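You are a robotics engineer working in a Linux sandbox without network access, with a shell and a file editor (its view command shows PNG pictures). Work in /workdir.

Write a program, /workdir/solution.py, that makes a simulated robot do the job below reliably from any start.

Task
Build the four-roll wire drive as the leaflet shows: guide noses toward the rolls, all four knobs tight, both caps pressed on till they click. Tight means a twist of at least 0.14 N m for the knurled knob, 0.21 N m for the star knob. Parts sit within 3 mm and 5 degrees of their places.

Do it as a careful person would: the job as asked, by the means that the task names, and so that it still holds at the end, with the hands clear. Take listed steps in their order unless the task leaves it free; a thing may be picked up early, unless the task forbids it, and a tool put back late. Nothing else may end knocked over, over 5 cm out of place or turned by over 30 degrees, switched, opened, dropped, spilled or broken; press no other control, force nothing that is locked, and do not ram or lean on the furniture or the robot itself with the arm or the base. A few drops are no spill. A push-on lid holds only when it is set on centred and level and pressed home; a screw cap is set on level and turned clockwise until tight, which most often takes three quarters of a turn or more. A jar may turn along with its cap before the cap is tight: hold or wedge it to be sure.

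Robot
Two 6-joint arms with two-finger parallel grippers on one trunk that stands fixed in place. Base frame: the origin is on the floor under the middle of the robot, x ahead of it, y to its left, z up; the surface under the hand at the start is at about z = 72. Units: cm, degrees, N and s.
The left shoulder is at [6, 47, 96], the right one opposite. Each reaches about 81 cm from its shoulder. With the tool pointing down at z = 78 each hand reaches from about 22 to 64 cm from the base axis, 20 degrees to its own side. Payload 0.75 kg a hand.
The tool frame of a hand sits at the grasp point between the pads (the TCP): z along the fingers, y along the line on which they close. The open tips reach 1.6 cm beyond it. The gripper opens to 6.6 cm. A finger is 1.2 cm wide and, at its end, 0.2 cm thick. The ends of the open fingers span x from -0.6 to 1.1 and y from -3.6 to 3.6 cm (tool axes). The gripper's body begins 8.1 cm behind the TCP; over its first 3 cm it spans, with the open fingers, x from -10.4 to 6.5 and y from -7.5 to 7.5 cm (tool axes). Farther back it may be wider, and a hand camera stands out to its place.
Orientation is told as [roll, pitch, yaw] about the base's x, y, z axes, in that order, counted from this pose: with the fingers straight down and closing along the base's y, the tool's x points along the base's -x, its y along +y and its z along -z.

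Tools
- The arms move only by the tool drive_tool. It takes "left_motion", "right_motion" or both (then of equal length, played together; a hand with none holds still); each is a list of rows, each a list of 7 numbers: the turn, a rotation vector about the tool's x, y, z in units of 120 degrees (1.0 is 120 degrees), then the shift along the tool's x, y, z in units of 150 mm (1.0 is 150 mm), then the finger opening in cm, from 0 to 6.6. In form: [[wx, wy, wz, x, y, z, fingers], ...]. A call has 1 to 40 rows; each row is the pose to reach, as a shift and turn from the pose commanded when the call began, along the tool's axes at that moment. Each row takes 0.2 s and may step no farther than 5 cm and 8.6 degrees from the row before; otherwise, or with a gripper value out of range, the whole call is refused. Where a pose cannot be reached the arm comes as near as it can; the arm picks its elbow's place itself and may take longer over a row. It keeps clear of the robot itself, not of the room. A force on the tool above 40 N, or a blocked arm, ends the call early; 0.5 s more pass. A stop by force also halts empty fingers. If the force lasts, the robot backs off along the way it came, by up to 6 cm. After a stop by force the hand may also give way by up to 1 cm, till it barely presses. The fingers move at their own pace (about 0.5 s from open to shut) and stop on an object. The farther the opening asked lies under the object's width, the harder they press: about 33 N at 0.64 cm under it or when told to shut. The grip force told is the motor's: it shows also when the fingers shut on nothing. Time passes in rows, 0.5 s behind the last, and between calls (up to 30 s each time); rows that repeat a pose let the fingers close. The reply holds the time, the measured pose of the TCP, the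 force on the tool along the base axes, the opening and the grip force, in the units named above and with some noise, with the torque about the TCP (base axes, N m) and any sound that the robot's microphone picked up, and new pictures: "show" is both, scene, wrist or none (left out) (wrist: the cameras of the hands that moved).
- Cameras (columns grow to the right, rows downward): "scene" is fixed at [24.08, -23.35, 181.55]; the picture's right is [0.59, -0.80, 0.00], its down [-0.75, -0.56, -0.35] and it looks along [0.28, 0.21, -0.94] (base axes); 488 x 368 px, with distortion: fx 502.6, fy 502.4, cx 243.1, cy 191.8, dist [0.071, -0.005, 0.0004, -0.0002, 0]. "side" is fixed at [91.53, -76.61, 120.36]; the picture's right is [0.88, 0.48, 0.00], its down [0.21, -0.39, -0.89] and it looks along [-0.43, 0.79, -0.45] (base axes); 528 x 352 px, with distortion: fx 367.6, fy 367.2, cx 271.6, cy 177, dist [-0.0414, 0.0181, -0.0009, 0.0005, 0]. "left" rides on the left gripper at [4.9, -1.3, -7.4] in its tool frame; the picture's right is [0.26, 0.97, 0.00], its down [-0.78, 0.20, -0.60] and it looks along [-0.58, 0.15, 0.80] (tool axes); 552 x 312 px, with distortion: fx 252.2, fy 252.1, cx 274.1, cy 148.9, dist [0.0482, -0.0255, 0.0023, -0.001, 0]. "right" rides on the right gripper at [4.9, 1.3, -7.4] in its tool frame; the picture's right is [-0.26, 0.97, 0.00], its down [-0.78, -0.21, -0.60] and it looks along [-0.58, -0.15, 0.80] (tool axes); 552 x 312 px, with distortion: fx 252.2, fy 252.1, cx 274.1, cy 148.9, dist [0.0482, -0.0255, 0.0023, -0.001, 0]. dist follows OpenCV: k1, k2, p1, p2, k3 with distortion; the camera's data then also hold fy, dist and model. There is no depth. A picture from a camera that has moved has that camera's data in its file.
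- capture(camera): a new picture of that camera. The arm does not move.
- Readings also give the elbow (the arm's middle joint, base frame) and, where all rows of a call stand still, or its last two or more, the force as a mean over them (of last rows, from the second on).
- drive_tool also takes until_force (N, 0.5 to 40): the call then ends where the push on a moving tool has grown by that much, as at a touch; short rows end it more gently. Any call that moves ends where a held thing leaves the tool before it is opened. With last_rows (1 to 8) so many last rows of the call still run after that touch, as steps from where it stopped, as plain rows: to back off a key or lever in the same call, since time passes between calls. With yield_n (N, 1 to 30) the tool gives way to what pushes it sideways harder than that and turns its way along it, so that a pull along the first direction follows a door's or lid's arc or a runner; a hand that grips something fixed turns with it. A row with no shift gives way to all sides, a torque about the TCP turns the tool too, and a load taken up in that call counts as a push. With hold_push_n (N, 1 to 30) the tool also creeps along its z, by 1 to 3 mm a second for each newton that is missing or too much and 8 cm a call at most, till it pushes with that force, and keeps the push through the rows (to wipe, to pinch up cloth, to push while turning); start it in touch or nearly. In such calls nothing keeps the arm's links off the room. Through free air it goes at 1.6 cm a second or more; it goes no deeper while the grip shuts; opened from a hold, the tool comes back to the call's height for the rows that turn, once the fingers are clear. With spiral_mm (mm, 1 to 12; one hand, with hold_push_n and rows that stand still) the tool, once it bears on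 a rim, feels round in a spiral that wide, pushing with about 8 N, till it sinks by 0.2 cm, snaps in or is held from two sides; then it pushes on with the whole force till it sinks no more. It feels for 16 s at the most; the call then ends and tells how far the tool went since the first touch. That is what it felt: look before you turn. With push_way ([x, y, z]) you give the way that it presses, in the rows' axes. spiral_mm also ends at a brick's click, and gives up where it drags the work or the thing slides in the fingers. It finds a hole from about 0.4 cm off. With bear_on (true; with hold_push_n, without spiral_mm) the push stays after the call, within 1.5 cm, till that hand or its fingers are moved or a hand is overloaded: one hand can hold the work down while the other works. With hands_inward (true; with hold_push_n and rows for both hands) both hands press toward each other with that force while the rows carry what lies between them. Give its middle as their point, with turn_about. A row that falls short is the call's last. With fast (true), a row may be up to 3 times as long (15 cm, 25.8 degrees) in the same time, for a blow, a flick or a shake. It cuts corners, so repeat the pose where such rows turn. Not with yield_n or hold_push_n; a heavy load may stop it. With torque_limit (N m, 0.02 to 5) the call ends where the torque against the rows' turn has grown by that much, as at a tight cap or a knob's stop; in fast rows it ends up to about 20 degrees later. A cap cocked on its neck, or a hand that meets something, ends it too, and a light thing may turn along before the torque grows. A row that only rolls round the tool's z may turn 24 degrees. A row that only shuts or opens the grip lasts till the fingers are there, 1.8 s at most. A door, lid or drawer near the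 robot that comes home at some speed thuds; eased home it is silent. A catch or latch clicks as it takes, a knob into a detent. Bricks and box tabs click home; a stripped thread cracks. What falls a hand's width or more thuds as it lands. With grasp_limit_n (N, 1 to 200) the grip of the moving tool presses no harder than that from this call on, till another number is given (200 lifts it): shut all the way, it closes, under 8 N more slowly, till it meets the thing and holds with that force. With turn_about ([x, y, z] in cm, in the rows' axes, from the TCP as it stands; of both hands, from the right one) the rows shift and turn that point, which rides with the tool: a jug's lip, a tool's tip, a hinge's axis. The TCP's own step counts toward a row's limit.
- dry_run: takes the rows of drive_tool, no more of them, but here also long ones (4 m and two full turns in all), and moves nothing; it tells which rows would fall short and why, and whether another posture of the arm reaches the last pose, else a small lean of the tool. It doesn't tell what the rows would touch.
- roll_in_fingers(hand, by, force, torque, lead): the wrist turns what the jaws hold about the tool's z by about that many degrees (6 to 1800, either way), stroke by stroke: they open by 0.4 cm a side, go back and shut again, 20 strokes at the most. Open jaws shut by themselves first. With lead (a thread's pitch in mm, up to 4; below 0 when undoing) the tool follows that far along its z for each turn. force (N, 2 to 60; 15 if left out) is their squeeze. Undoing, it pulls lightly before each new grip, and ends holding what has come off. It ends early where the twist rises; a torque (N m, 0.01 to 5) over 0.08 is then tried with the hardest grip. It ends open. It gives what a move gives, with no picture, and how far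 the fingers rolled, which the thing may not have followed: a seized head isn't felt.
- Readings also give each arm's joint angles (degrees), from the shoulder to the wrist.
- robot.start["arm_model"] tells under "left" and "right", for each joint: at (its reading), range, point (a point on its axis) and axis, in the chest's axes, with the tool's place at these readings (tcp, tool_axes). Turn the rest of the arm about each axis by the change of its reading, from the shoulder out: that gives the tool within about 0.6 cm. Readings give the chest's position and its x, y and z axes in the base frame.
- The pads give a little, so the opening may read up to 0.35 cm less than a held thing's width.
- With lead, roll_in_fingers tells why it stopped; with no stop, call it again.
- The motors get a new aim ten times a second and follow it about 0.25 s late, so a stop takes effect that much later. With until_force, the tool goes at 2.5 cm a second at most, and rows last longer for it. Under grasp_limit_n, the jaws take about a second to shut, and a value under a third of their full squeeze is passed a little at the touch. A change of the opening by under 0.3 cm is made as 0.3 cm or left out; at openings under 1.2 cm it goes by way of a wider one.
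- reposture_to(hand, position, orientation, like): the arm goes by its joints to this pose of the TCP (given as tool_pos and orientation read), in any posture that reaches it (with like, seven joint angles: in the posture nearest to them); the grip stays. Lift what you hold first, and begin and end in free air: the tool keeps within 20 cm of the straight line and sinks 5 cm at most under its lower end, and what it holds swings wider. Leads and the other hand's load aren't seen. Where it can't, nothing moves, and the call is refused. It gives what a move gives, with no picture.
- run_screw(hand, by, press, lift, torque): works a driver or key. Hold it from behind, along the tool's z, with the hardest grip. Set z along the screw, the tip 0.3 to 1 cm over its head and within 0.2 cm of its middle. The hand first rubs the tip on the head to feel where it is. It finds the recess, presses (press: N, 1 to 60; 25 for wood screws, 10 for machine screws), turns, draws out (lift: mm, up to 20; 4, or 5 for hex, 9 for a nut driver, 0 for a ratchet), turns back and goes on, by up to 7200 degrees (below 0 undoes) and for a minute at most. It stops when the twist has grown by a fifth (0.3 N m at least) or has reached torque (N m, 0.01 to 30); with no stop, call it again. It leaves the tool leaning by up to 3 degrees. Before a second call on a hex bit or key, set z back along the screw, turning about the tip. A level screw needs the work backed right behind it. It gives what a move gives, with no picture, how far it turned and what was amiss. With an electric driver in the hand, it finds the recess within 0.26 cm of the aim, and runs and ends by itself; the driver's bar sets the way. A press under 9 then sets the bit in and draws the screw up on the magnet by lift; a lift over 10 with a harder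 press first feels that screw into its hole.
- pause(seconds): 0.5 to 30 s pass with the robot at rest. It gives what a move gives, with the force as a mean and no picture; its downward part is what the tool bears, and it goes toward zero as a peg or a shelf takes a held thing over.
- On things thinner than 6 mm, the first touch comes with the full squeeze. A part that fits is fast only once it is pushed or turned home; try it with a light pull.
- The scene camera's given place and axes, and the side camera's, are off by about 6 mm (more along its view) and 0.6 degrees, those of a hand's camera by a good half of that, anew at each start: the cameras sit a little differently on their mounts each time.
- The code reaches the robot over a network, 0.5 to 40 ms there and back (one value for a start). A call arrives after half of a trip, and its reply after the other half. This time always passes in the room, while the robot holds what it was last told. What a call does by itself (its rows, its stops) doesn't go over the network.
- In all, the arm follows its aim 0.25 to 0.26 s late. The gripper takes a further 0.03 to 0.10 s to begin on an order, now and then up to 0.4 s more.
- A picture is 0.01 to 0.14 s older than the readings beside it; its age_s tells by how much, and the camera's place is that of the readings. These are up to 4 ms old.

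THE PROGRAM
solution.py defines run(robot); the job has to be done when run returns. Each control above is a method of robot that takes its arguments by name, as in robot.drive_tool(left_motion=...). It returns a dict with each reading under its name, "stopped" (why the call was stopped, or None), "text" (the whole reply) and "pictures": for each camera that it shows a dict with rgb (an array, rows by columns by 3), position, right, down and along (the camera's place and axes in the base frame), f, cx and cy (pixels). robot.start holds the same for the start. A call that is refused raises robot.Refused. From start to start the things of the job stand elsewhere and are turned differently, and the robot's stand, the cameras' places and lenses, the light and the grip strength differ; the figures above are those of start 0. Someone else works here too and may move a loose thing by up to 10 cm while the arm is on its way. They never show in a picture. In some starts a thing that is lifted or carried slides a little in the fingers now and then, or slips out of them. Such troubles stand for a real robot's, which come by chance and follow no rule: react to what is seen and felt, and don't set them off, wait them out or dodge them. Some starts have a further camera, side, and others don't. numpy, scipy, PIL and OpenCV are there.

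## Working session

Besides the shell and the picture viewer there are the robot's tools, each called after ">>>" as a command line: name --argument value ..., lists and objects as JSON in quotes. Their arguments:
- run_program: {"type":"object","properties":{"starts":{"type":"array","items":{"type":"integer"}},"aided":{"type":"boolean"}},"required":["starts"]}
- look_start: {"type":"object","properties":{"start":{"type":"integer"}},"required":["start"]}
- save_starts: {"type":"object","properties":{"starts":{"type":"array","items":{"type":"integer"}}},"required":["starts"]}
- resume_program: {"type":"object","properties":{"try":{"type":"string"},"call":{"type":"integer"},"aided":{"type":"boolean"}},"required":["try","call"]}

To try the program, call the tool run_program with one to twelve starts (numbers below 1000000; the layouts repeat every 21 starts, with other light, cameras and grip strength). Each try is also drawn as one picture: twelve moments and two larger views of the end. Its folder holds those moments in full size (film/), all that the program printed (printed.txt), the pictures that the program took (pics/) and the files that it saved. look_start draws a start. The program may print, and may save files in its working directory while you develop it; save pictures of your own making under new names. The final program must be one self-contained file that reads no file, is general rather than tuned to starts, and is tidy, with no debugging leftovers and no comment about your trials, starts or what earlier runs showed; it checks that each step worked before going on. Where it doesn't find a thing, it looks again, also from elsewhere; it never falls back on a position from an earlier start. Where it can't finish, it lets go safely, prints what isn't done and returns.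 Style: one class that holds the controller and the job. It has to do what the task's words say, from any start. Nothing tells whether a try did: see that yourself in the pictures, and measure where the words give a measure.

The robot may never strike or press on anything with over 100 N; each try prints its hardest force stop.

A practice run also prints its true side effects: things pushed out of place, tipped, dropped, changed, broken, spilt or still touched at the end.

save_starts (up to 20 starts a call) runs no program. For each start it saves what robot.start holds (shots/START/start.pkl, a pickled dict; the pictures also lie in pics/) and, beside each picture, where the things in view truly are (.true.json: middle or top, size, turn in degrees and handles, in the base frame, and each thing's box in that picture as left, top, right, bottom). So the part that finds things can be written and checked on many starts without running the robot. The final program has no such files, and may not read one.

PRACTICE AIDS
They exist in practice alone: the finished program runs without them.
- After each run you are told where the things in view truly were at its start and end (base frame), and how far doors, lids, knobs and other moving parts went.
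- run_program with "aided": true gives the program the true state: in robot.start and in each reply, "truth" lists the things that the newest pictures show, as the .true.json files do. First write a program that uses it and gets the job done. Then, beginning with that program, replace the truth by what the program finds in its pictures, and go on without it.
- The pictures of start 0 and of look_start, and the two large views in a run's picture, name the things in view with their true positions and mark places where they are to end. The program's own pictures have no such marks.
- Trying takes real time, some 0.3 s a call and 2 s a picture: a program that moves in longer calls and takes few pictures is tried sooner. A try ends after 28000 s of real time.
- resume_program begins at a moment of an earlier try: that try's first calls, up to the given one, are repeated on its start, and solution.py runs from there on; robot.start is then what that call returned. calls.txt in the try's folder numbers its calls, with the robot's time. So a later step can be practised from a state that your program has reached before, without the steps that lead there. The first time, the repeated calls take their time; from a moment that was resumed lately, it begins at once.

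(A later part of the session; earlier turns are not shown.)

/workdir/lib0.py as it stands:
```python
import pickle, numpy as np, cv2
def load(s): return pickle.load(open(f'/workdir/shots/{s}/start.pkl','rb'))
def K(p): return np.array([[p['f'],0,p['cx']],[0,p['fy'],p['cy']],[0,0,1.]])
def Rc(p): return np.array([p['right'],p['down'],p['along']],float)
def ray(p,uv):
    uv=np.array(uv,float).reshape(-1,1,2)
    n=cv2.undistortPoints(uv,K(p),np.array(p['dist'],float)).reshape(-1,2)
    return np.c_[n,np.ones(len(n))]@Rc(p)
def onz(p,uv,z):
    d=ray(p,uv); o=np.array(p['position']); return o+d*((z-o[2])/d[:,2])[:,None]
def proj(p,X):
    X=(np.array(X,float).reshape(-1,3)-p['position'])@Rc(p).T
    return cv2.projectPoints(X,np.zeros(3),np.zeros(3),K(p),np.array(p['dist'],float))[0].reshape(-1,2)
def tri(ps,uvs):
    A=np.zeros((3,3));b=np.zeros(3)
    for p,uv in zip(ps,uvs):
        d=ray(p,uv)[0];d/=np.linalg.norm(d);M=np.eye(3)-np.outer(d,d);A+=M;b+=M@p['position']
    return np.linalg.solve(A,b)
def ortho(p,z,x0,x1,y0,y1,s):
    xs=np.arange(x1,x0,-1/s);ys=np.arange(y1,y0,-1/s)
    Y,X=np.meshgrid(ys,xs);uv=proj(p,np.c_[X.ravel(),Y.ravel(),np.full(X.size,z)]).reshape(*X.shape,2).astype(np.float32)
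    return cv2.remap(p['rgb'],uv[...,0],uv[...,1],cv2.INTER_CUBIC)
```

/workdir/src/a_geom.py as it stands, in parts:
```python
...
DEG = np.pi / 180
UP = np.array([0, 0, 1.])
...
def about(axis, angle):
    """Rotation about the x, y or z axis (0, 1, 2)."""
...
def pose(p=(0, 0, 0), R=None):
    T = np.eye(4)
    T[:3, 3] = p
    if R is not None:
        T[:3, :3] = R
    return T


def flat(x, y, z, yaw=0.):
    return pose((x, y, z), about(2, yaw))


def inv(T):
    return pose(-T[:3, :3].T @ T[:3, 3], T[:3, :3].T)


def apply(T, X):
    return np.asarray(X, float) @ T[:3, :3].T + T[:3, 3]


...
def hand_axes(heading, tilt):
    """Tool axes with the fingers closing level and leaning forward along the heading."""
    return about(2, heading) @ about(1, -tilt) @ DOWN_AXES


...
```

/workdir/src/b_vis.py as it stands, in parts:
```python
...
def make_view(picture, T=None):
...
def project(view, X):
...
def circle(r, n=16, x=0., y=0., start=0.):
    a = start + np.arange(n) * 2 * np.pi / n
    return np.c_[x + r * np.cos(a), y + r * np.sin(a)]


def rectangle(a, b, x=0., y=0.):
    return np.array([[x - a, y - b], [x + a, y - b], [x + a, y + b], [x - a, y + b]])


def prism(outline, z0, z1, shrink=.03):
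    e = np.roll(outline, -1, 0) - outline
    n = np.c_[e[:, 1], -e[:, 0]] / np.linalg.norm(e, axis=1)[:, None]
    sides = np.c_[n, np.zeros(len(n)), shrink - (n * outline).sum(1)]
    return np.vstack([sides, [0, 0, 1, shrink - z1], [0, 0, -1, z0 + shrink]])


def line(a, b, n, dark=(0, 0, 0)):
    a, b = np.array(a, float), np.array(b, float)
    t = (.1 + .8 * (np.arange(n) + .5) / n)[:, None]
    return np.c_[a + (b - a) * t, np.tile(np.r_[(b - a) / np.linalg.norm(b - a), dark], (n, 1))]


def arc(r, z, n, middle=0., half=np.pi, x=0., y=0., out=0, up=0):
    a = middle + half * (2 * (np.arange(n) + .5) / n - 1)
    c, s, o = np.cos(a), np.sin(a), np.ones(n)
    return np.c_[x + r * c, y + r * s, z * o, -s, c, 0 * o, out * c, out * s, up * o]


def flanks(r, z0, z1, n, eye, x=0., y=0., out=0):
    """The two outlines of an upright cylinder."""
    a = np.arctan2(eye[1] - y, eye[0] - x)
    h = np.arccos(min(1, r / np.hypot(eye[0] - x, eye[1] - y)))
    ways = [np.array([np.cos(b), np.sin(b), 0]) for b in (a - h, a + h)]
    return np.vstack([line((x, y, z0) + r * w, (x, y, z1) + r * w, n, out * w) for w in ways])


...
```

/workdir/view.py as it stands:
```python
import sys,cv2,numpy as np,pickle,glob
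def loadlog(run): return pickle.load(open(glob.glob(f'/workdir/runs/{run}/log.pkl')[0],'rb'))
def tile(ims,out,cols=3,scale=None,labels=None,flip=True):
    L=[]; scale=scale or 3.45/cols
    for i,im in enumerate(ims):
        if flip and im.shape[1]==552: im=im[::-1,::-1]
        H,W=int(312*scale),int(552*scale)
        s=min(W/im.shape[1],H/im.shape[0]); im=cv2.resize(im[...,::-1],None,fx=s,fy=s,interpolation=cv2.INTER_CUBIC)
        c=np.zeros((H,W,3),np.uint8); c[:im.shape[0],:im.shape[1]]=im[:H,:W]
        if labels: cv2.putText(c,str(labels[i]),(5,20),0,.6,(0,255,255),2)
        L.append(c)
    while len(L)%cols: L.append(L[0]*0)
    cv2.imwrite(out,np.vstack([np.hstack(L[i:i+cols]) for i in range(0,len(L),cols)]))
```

View /workdir/tmp/a.png

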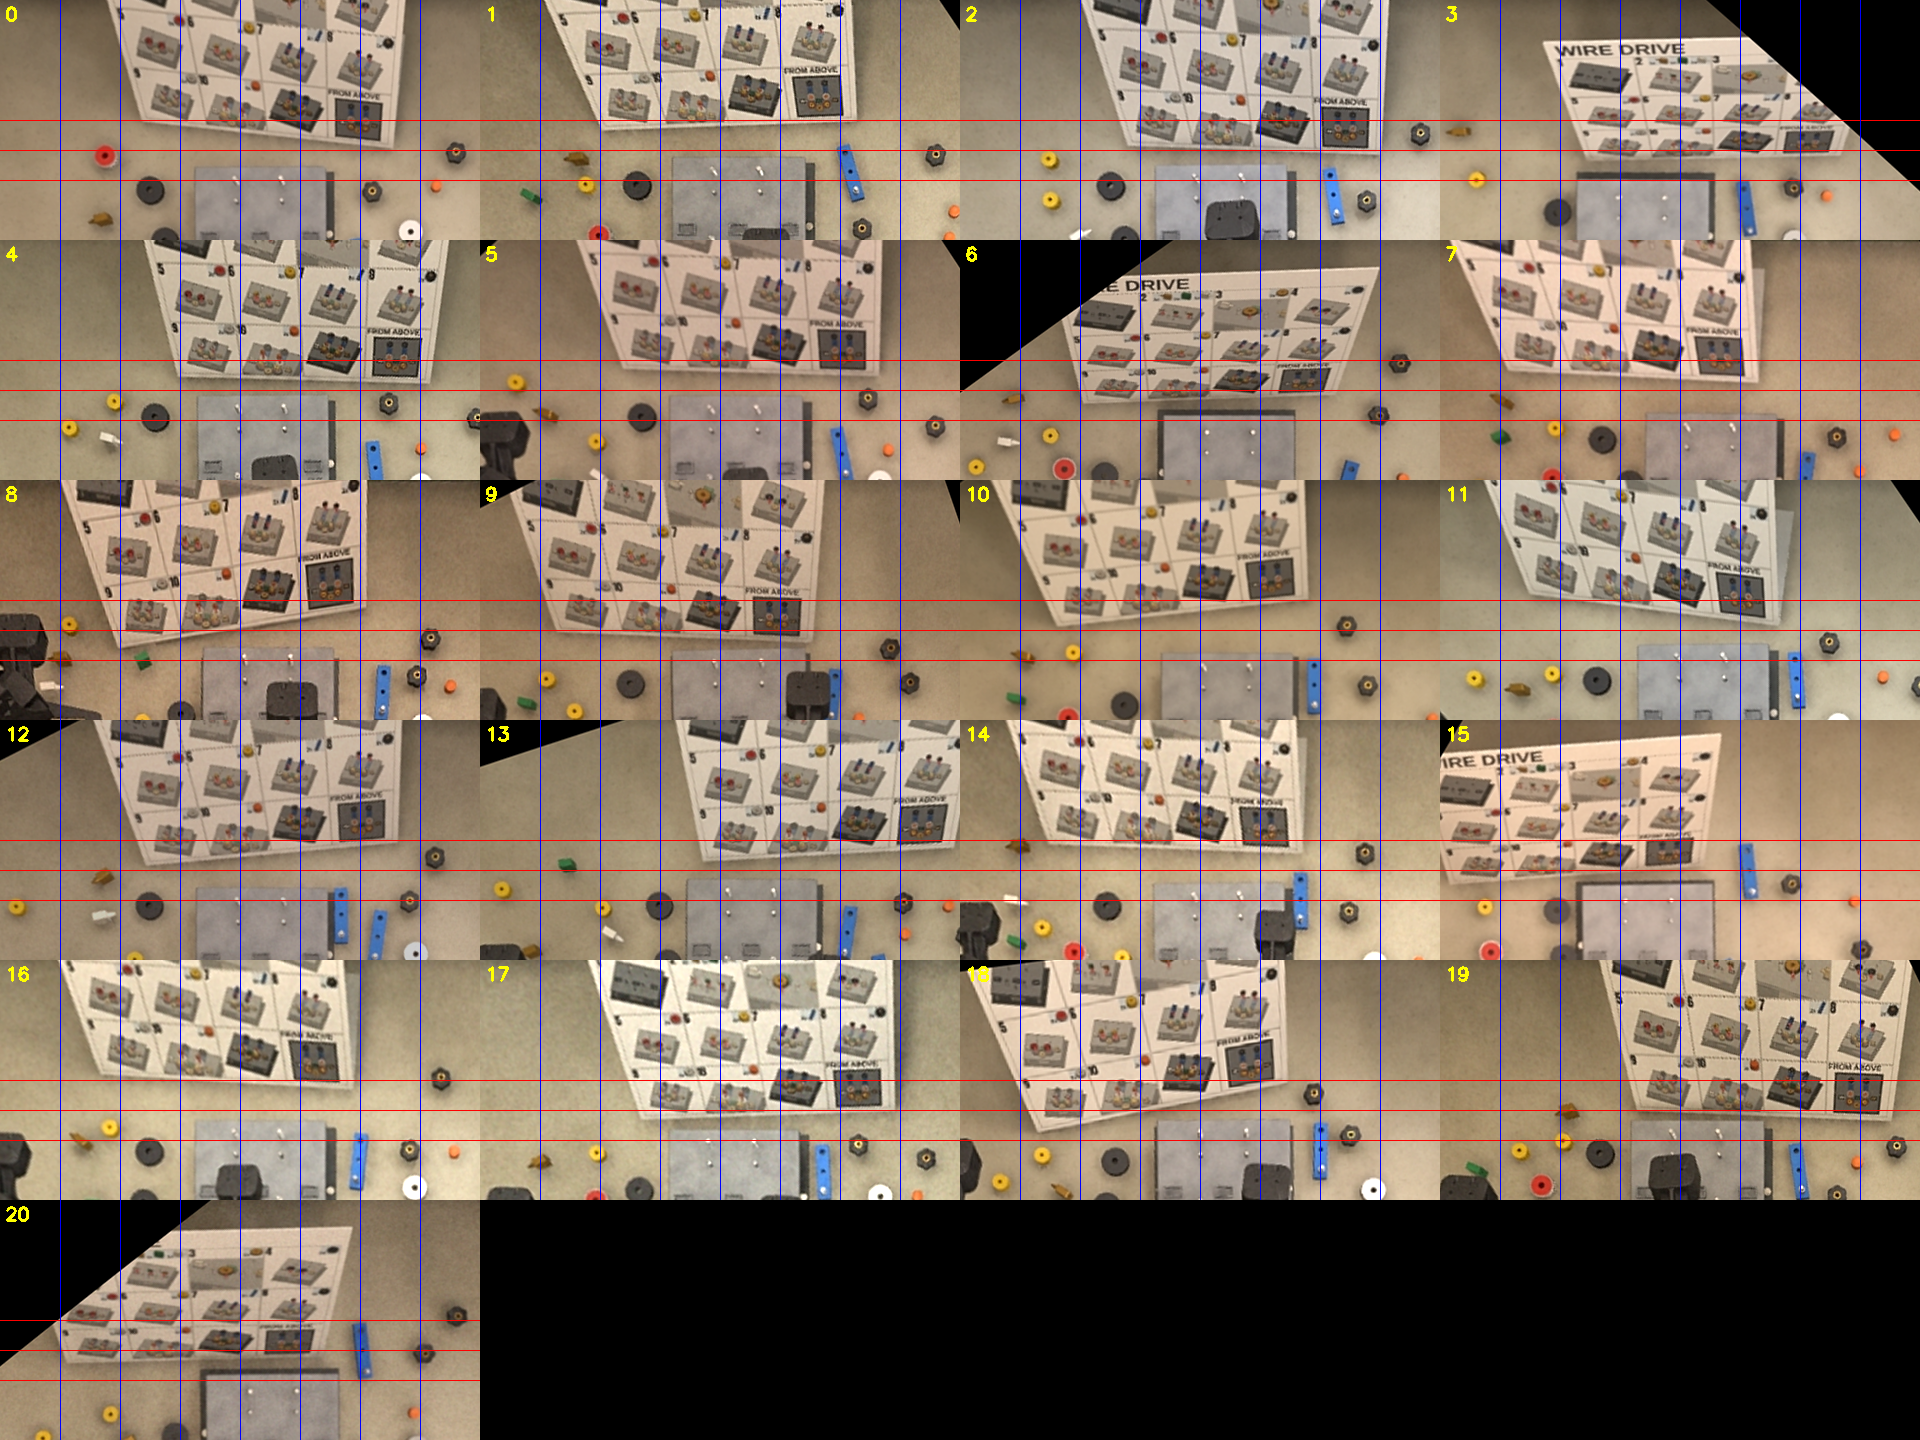

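View /workdir/tmp/b.png

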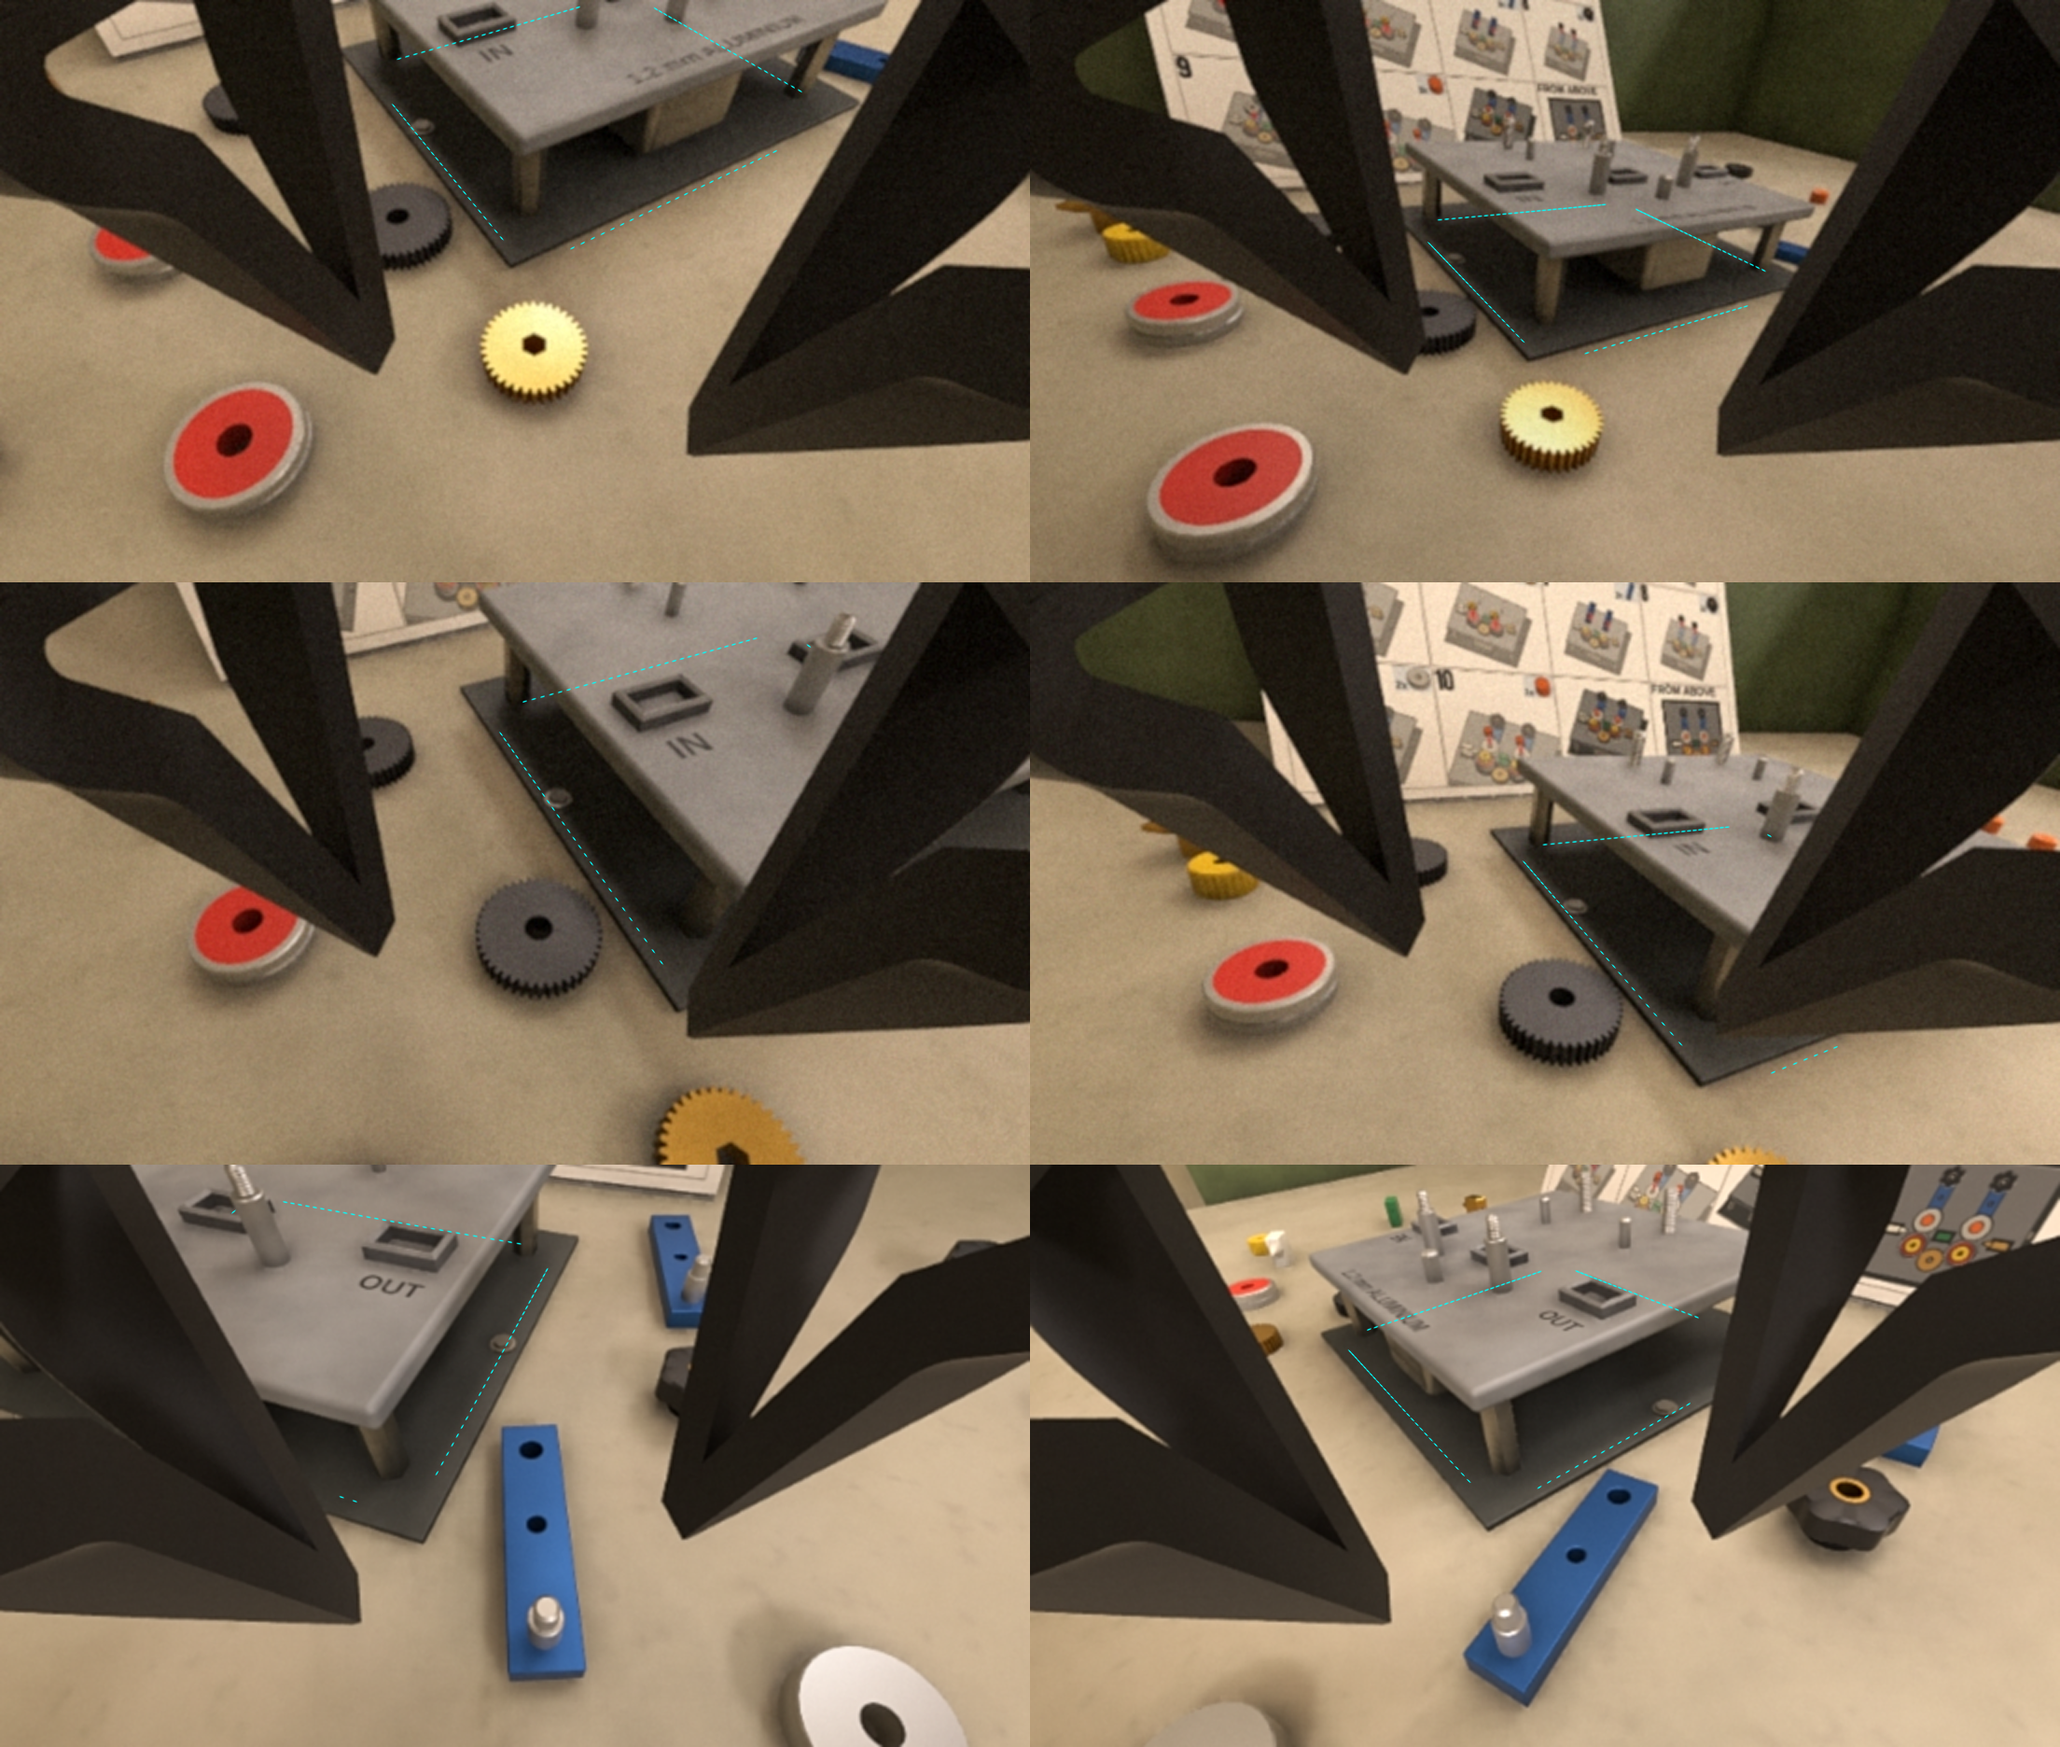

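```bash
cd /workdir; cat > src/c_shape.py <<'E'


# ---------------------------------------------------------------- shapes
# Plate frame: on its top face at the middle pocket, x away from the robot. A part's frame lies at the
# middle of its underside (under the axle for a pressure arm), turned like the plate when assembled.
# A block is an upright box with rounded corners: x, y, half length, half width, radius, bottom, top.

PLATE_HEIGHT = 5.42
PLATE_OUTLINE = rectangle(9.44, 10.44, x=2.01)
POCKETS = (8., 0., -8.)
LANES = (3.6, -3.6)
MOTOR_X, SHAFT_X, AXLE_X, PIN_X, STUD_X = -3.744, -2., 2.06, 5.62, 8.82
POSTS = [(x, y, r, z0, z1) for y in LANES for x, r, z0, z1 in (
    (SHAFT_X, .5, 0, 2.22), (SHAFT_X, .27, 2.22, 3.13), (PIN_X, .3, 0, 1.36), (STUD_X, .35, 0, 2.1))]
FACES = ((0, -1), (1, -1), (0, 1), (1, 1))


def disc(r, z0, z1, x=0., y=0.):
    return x, y, 0, 0, r, z0, z1


PLATE_BLOCKS = ([(2, 0, 9.5, 10.5, 0, -PLATE_HEIGHT, 0), (2, 0, 9.5, 11.5, 0, -PLATE_HEIGHT, .2 - PLATE_HEIGHT),
                 disc(.47, 0, 1.4, MOTOR_X)] + [(0, y, .92, 1.44, 0, 0, .5) for y in POCKETS]
                + [disc(r, z0, z1, x, y) for x, y, r, z0, z1 in POSTS])
GUIDE_BLOCK = (0, 0, .6, 1.1, 0, 0, 2.6)


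def kind(blocks, width, low, period):
    """width: across the grip; low: how far above the underside the fingertips stay; period: of its symmetry."""
    return SimpleNamespace(blocks=blocks, width=width, low=low, period=period * DEG,
                           height=max(block[6] for block in blocks))


KINDS = {
    'inlet': kind([GUIDE_BLOCK, (0, -1.6, 0, .5, .35, 1.2, 2.)], 1.2, 1., 360),
    'middle': kind([GUIDE_BLOCK], 1.2, 1., 180),
    'outlet': kind([GUIDE_BLOCK, (0, 1.6, 0, .5, .35, 1.2, 2.)], 1.2, 1., 360),
    'pinion': kind([disc(1.8, 0, 1.)], 3.5, .2, 60),
    'gear': kind([disc(2.2, 0, 1.)], 4.3, .2, 0),
    'drive': kind([disc(2., 0, 1.2)], 4., .25, 0),
    'knurl': kind([disc(1.3, 0, 1.4)], 2.6, .3, 0),
    'arm': kind([(3.44, 0, 4.55, 1.1, 0, 0, 1.), disc(.5, 1., 2.1), disc(.35, 2.1, 3.)], 1., 1.2, 360),
    'star': kind([disc(1.65, .9, 2.), disc(.95, 0, .9)], 3.2, .8, 60),
    'press': kind([disc(2., 0, 1.2)], 4., .25, 0),
    'cap': kind([disc(.9, 0, 1.4)], 1.8, .3, 0)}


def block_planes(block, T, grow=0.):
    x, y, a, b, r, z0, z1 = block
    outline = rectangle(a + r, b + r, x, y) if a + b else circle(r, 12, x, y)
    return prism(outline, z0, z1, -grow) @ inv(T)


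def distance(X, block):
    """Signed distance of points from a block."""
    x, y, a, b, r, z0, z1 = block
    u, v = np.abs(X[..., 0] - x) - a, np.abs(X[..., 1] - y) - b
    side = np.hypot(u.clip(0), v.clip(0)) + np.minimum(np.maximum(u, v), 0) - r
    over = np.maximum(z0 - X[..., 2], X[..., 2] - z1)
    return np.hypot(side.clip(0), over.clip(0)) + np.minimum(np.maximum(side, over), 0)


def plate_model(eye):
    E, solids = [], [prism(PLATE_OUTLINE, -.92, -.11)]
    for i, (axis, sign) in enumerate(FACES):
        a, b = PLATE_OUTLINE[i - 1], PLATE_OUTLINE[i]
        z = -.875 if (eye[axis] - a[axis]) * sign > 0 else -.09
        E.append(line((*a, z), (*b, z), 14))
    for y in POCKETS:
        outer, inner = rectangle(.925, 1.44, y=y), rectangle(.64, 1.135, y=y)
        for i, (axis, sign) in enumerate(FACES):
            facing = (eye[axis] - outer[i, axis]) * sign / np.linalg.norm(eye - (0, y, 0))
            if abs(facing) > .25:
                wall = outer if facing > 0 else inner
                E += [line((*wall[i - 1], z), (*wall[i], z), 4 - i % 2, dark) for z, dark in ((0, UP), (.51, -UP))]
        for sign in (-1, 1):
            solids.append(prism(rectangle(.142, 1.44, sign * .782, y), 0, .51, .04))
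            solids.append(prism(rectangle(.925, .152, 0, y + sign * 1.288), 0, .51, .04))
    for x, y, r, z0, z1 in POSTS:
        near, plain = np.arctan2(eye[1] - y, eye[0] - x), int(x != STUD_X)
        solids.append(prism(circle(r, 16, x, y), z0, z1, .02))
        E.append(flanks(r, z0, z1, 4, eye, x, y))
        if z0 == 0:
            E.append(arc(r, 0, 3, near, 1, x, y, up=plain))
        E.append(arc(r, z1 - .03, 3, near, 1, x, y, up=-1) if r > .4 else
                 arc(r - .07, z1, 3, near + np.pi, .9, x, y, up=plain))
    foot, top = circle(.47, 6, MOTOR_X), circle(.345, 6, MOTOR_X)
    solids.append(prism(foot, 0, 1.336, .02))
    for i in range(6):
        E += [line((*foot[i - 1], 0), (*foot[i], 0), 1), line((*top[i - 1], 1.39), (*top[i], 1.39), 1),
              line((*foot[i], 0), (*foot[i], 1.29), 3)]
    return np.vstack(E), solids


def box_edges(eye, outline, z0, z1, counts):
    facing = [(eye[axis] - outline[i, axis]) * sign / np.linalg.norm(eye - (*outline[i], z1))
              for i, (axis, sign) in enumerate(FACES)]
    E = []
    for i in range(4):
        E.append(line((*outline[i - 1], z1), (*outline[i], z1), counts[i % 2]))
        if facing[i] > .12:
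            E.append(line((*outline[i - 1], z0), (*outline[i], z0), counts[i % 2]))
        if max(facing[i], facing[(i + 1) % 4]) > .12:
            E.append(line((*outline[i], z0), (*outline[i], z1), counts[2]))
    return E


def polygon(outline, z, n=1, inward=0):
    return np.vstack([line((*a, z), (*b, z), n, (*(-inward * (a + b)), 0))
                      for a, b in zip(np.roll(outline, 1, 0), outline)])


def part_edges(name, eye):
    near, solids = np.arctan2(eye[1], eye[0]), []
    if name == 'pinion':
        E = [polygon(circle(.478, 6), .97, 4, 1), arc(1.77, .97, 30, near + np.pi, 2.2)]
    elif name == 'gear':
        E = [arc(.517, .97, 24, out=-1), arc(2.25, .97, 30, near + np.pi, 1.9)]
    elif name == 'drive':
        E = [arc(.517, 1.19, 20, out=-1), arc(1.677, 1.19, 32, out=-1), arc(1.935, 1.19, 24),
             arc(2.01, .04, 8, near, 1.1)]
    elif name == 'press':
        E = [arc(.517, 1.17, 24, out=-1), arc(1.94, 1.17, 36), arc(1.99, .02, 10, near, 1.2),
             flanks(1.95, 0, 1.17, 3, eye)]
    elif name == 'knurl':
        E = [arc(.312, 1.38, 16, out=-1), arc(1.21, 1.38, 28), arc(1.25, 0, 12, near, 1.2),
             flanks(1.3, 0, 1.38, 4, eye)]
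    elif name == 'cap':
        E = [arc(.897, 1.22, 12, near, 1.6), arc(.897, 1.22, 8, near + np.pi, 1.2), arc(.895, .01, 12, near, 1.3),
             flanks(.895, 0, 1.22, 5, eye)]
    elif name == 'star':
        lobes = circle(1, 48) * (1.579 + .115 * np.cos(np.arange(48) * np.pi / 4))[:, None]
        under = polygon(lobes, .9)
        E = [arc(.387, 2., 14, out=-1), arc(.56, 2., 20, out=1), polygon(lobes, 1.91), arc(.936, 0, 6, near, 1),
             under[under[:, :2] @ (np.cos(near), np.sin(near)) > .5]]
        solids = [prism(circle(1.48), .9, 1.8, .1)]
    elif name == 'arm':
        E = box_edges(eye, rectangle(4.53, 1.085, 3.44), 0, .99, (4, 12, 1))
        E += [arc(.345, .99, 12, x=PIN_X - AXLE_X, out=-1), arc(.446, .99, 12, x=STUD_X - AXLE_X, out=-1),
              flanks(.49, .99, 2.09, 4, eye), arc(.49, .99, 6, near, 1.2), flanks(.354, 2.09, 2.84, 3, eye),
              arc(.284, 2.94, 4, near + np.pi, 1)]
        solids = [prism(circle(.49), .99, 2.09), prism(circle(.354), 2.09, 2.94)]
    else:
        outline, nose = rectangle(.575, 1.1), {'inlet': -1, 'middle': 0, 'outlet': 1}[name]
        E, solids = box_edges(eye, outline, .01, 2.55, (7, 4, 7)), [prism(outline, 0, 2.55, .05)]
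        if nose:
            across = np.cross((0, 1, 0), eye - (0, 0, 1.6))
            across /= np.linalg.norm(across)
            E += [line((0, nose * 1.1, 1.6) + side * .5 * across, (0, nose * 2.4, 1.6) + side * .21 * across, 6)
                  for side in (-1, 1)]
    return np.vstack(E), solids


def part_model(name):
    return lambda eye: part_edges(name, eye)


# Cross-sections of a finger along the tool's z: z, far x, near x, inner y, outer y (from the pad's plane).
FINGER = np.array([[1.6, -.19, .77, 0, .32], [-1.7, -1.33, 1.47, 0, 1.64],
                   [-4.3, -2.7, 2.9, 0, 3.2], [-8., -2.9, 2.9, 0, 4.2]])


def finger_model(opening):
    E = []
    for side in (-1, 1):
        for a, b, n, dark in (((-.189, -.005, 1.6), (-1.915, .454, -3.4), 14, (1, 1, 0)),
                              ((-.189, -.005, 1.6), (.772, -.005, 1.6), 6, (0, 1, 0)),
                              ((.772, .339, 1.6), (1.468, 1.642, -1.7), 14, (-1, -1, 0))):
            a, b = np.add([a, b], (0, opening / 2, 0)) * (1, side, 1)
            E.append(line(a, b, n, np.multiply(dark, (1, side, 1))))
    return lambda eye: (np.vstack(E), [])


def finger_hulls(opening, grow=0.):
    """Corner points of the convex pieces of both fingers, in the tool frame."""
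    return [np.array([(x, side * (opening / 2 + y), z + grow) for z, far, near, inner, outer in FINGER[i:i + 2]
                      for x in (far - grow, near + grow) for y in (inner - grow, outer + grow)])
            for side in (-1, 1) for i in range(2)]


def hand_points(opening, side):
    """Points on the fingers and on the gripper's body, in the tool frame, and the margin that each wants."""
    fingers = []
    for z in (1.6, 1.2, .7, .1, -.7, -1.7, -3, -4.3, -6):
        far, near, inner, outer = (np.interp(-z, -FINGER[:, 0], column) for column in FINGER[:, 1:].T)
        fingers += [(x, s * (opening / 2 + y), z) for x in np.linspace(far, near, 4) for y in (inner, outer)
                    for s in (-1, 1)]
    body = [np.stack(np.meshgrid(*ticks), -1).reshape(-1, 3) for ticks in (
        ((-3, 0, 3), np.linspace(-7.5, 7.5, 9), (-8.1, -11)),
        ((-10.4, -8, -5.5), (-2.5, 0, 2.5), (-8.1, -11)),
        ((3.8, 6.5), np.array([-1.5, 0, 1.5]) - 1.3 * side, (-6.7, -8.5, -11)),
        ((-3.5, 3.5), (-3.5, 0, 3.5), (-14, -18, -22)))]
    points = np.vstack([fingers, *body])
    return points, np.interp(-points[:, 2], (-1.6, 8), (0, .5))


def grasp(name, heading, tilt, lift=0.):
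    """Tool pose in a part's frame that holds it at the fingertips."""
    R, x = hand_axes(heading, tilt), .29 + .4 * np.sin(tilt)
    return pose(UP * (KINDS[name].low + lift + (FINGER[0, 2] - x) * np.sin(tilt)) - R @ (x, 0, FINGER[0, 0]), R)
E
cat > t23.py <<'E'
from dev import *
import lib0
# leaflet lean from layouts whose whole sheet is seen
from scipy.optimize import least_squares
for s,uv in ((1,None),):
    p=lib0.load(s)['pictures']['scene'];cv2.imwrite('tmp/a.png',cv2.resize(np.asarray(p['rgb'])[:220,230:,::-1],None,fx=5,fy=5,interpolation=cv2.INTER_CUBIC))
E
python t23.py
```

```text
(no output)
```

View /workdir/tmp/a.png

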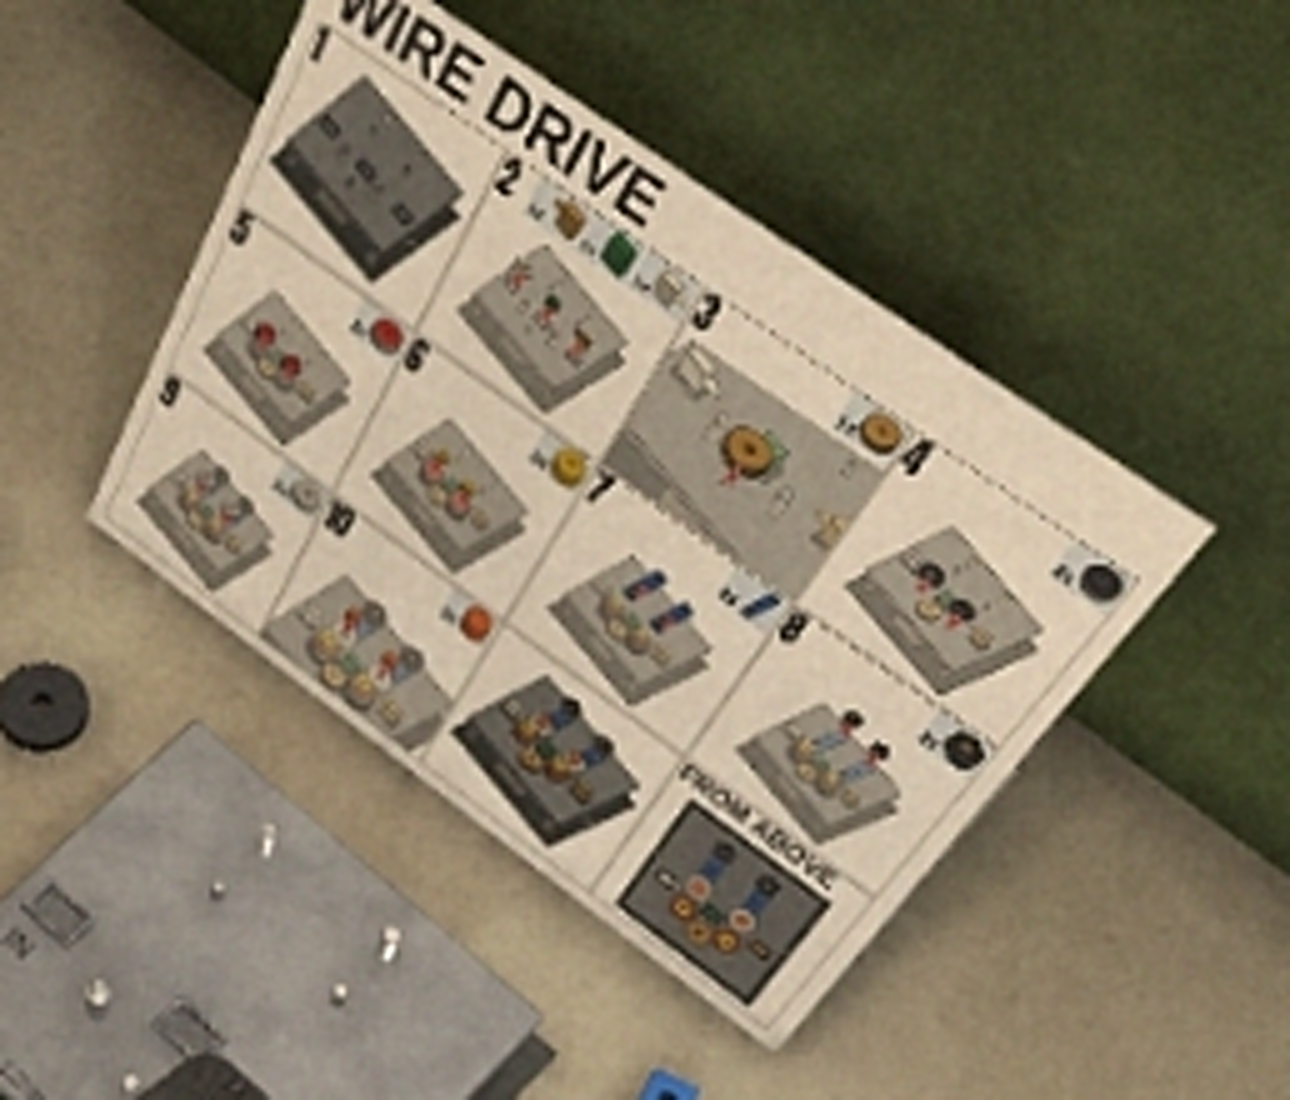

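```bash
cd /workdir; cat > t23.py <<'E'
from dev import *
import lib0
p=lib0.load(1)['pictures']['scene'];v=make_view(p)
uv=np.array([(88,520),(773,1052),(1217,528),(308,0),(430,0)])/5+(230-.4,-.4)
def f(x):
    T=flat(x[0],x[1],72,x[2])@pose(R=about(1,x[3]));w,h=x[4:6]
    return (project(v,apply(T,[(0,w,0),(0,-w,0),(0,-w,h),(0,w,x[6]),(0,x[7],h)]))-uv).ravel()
r=least_squares(f,[72,0,0,.3,21,30,28,18]);print(r.x,r.x[3]/DEG,r.fun)
E
python t23.py
```

```text
[74.05 -1.58  0.04  0.51 21.18 30.74 27.90 16.13] 29.077078901476128 [ 0.04 -0.06  0.06  0.14 -0.07 -0.08  0.00  0.00 -0.01  0.01]
```

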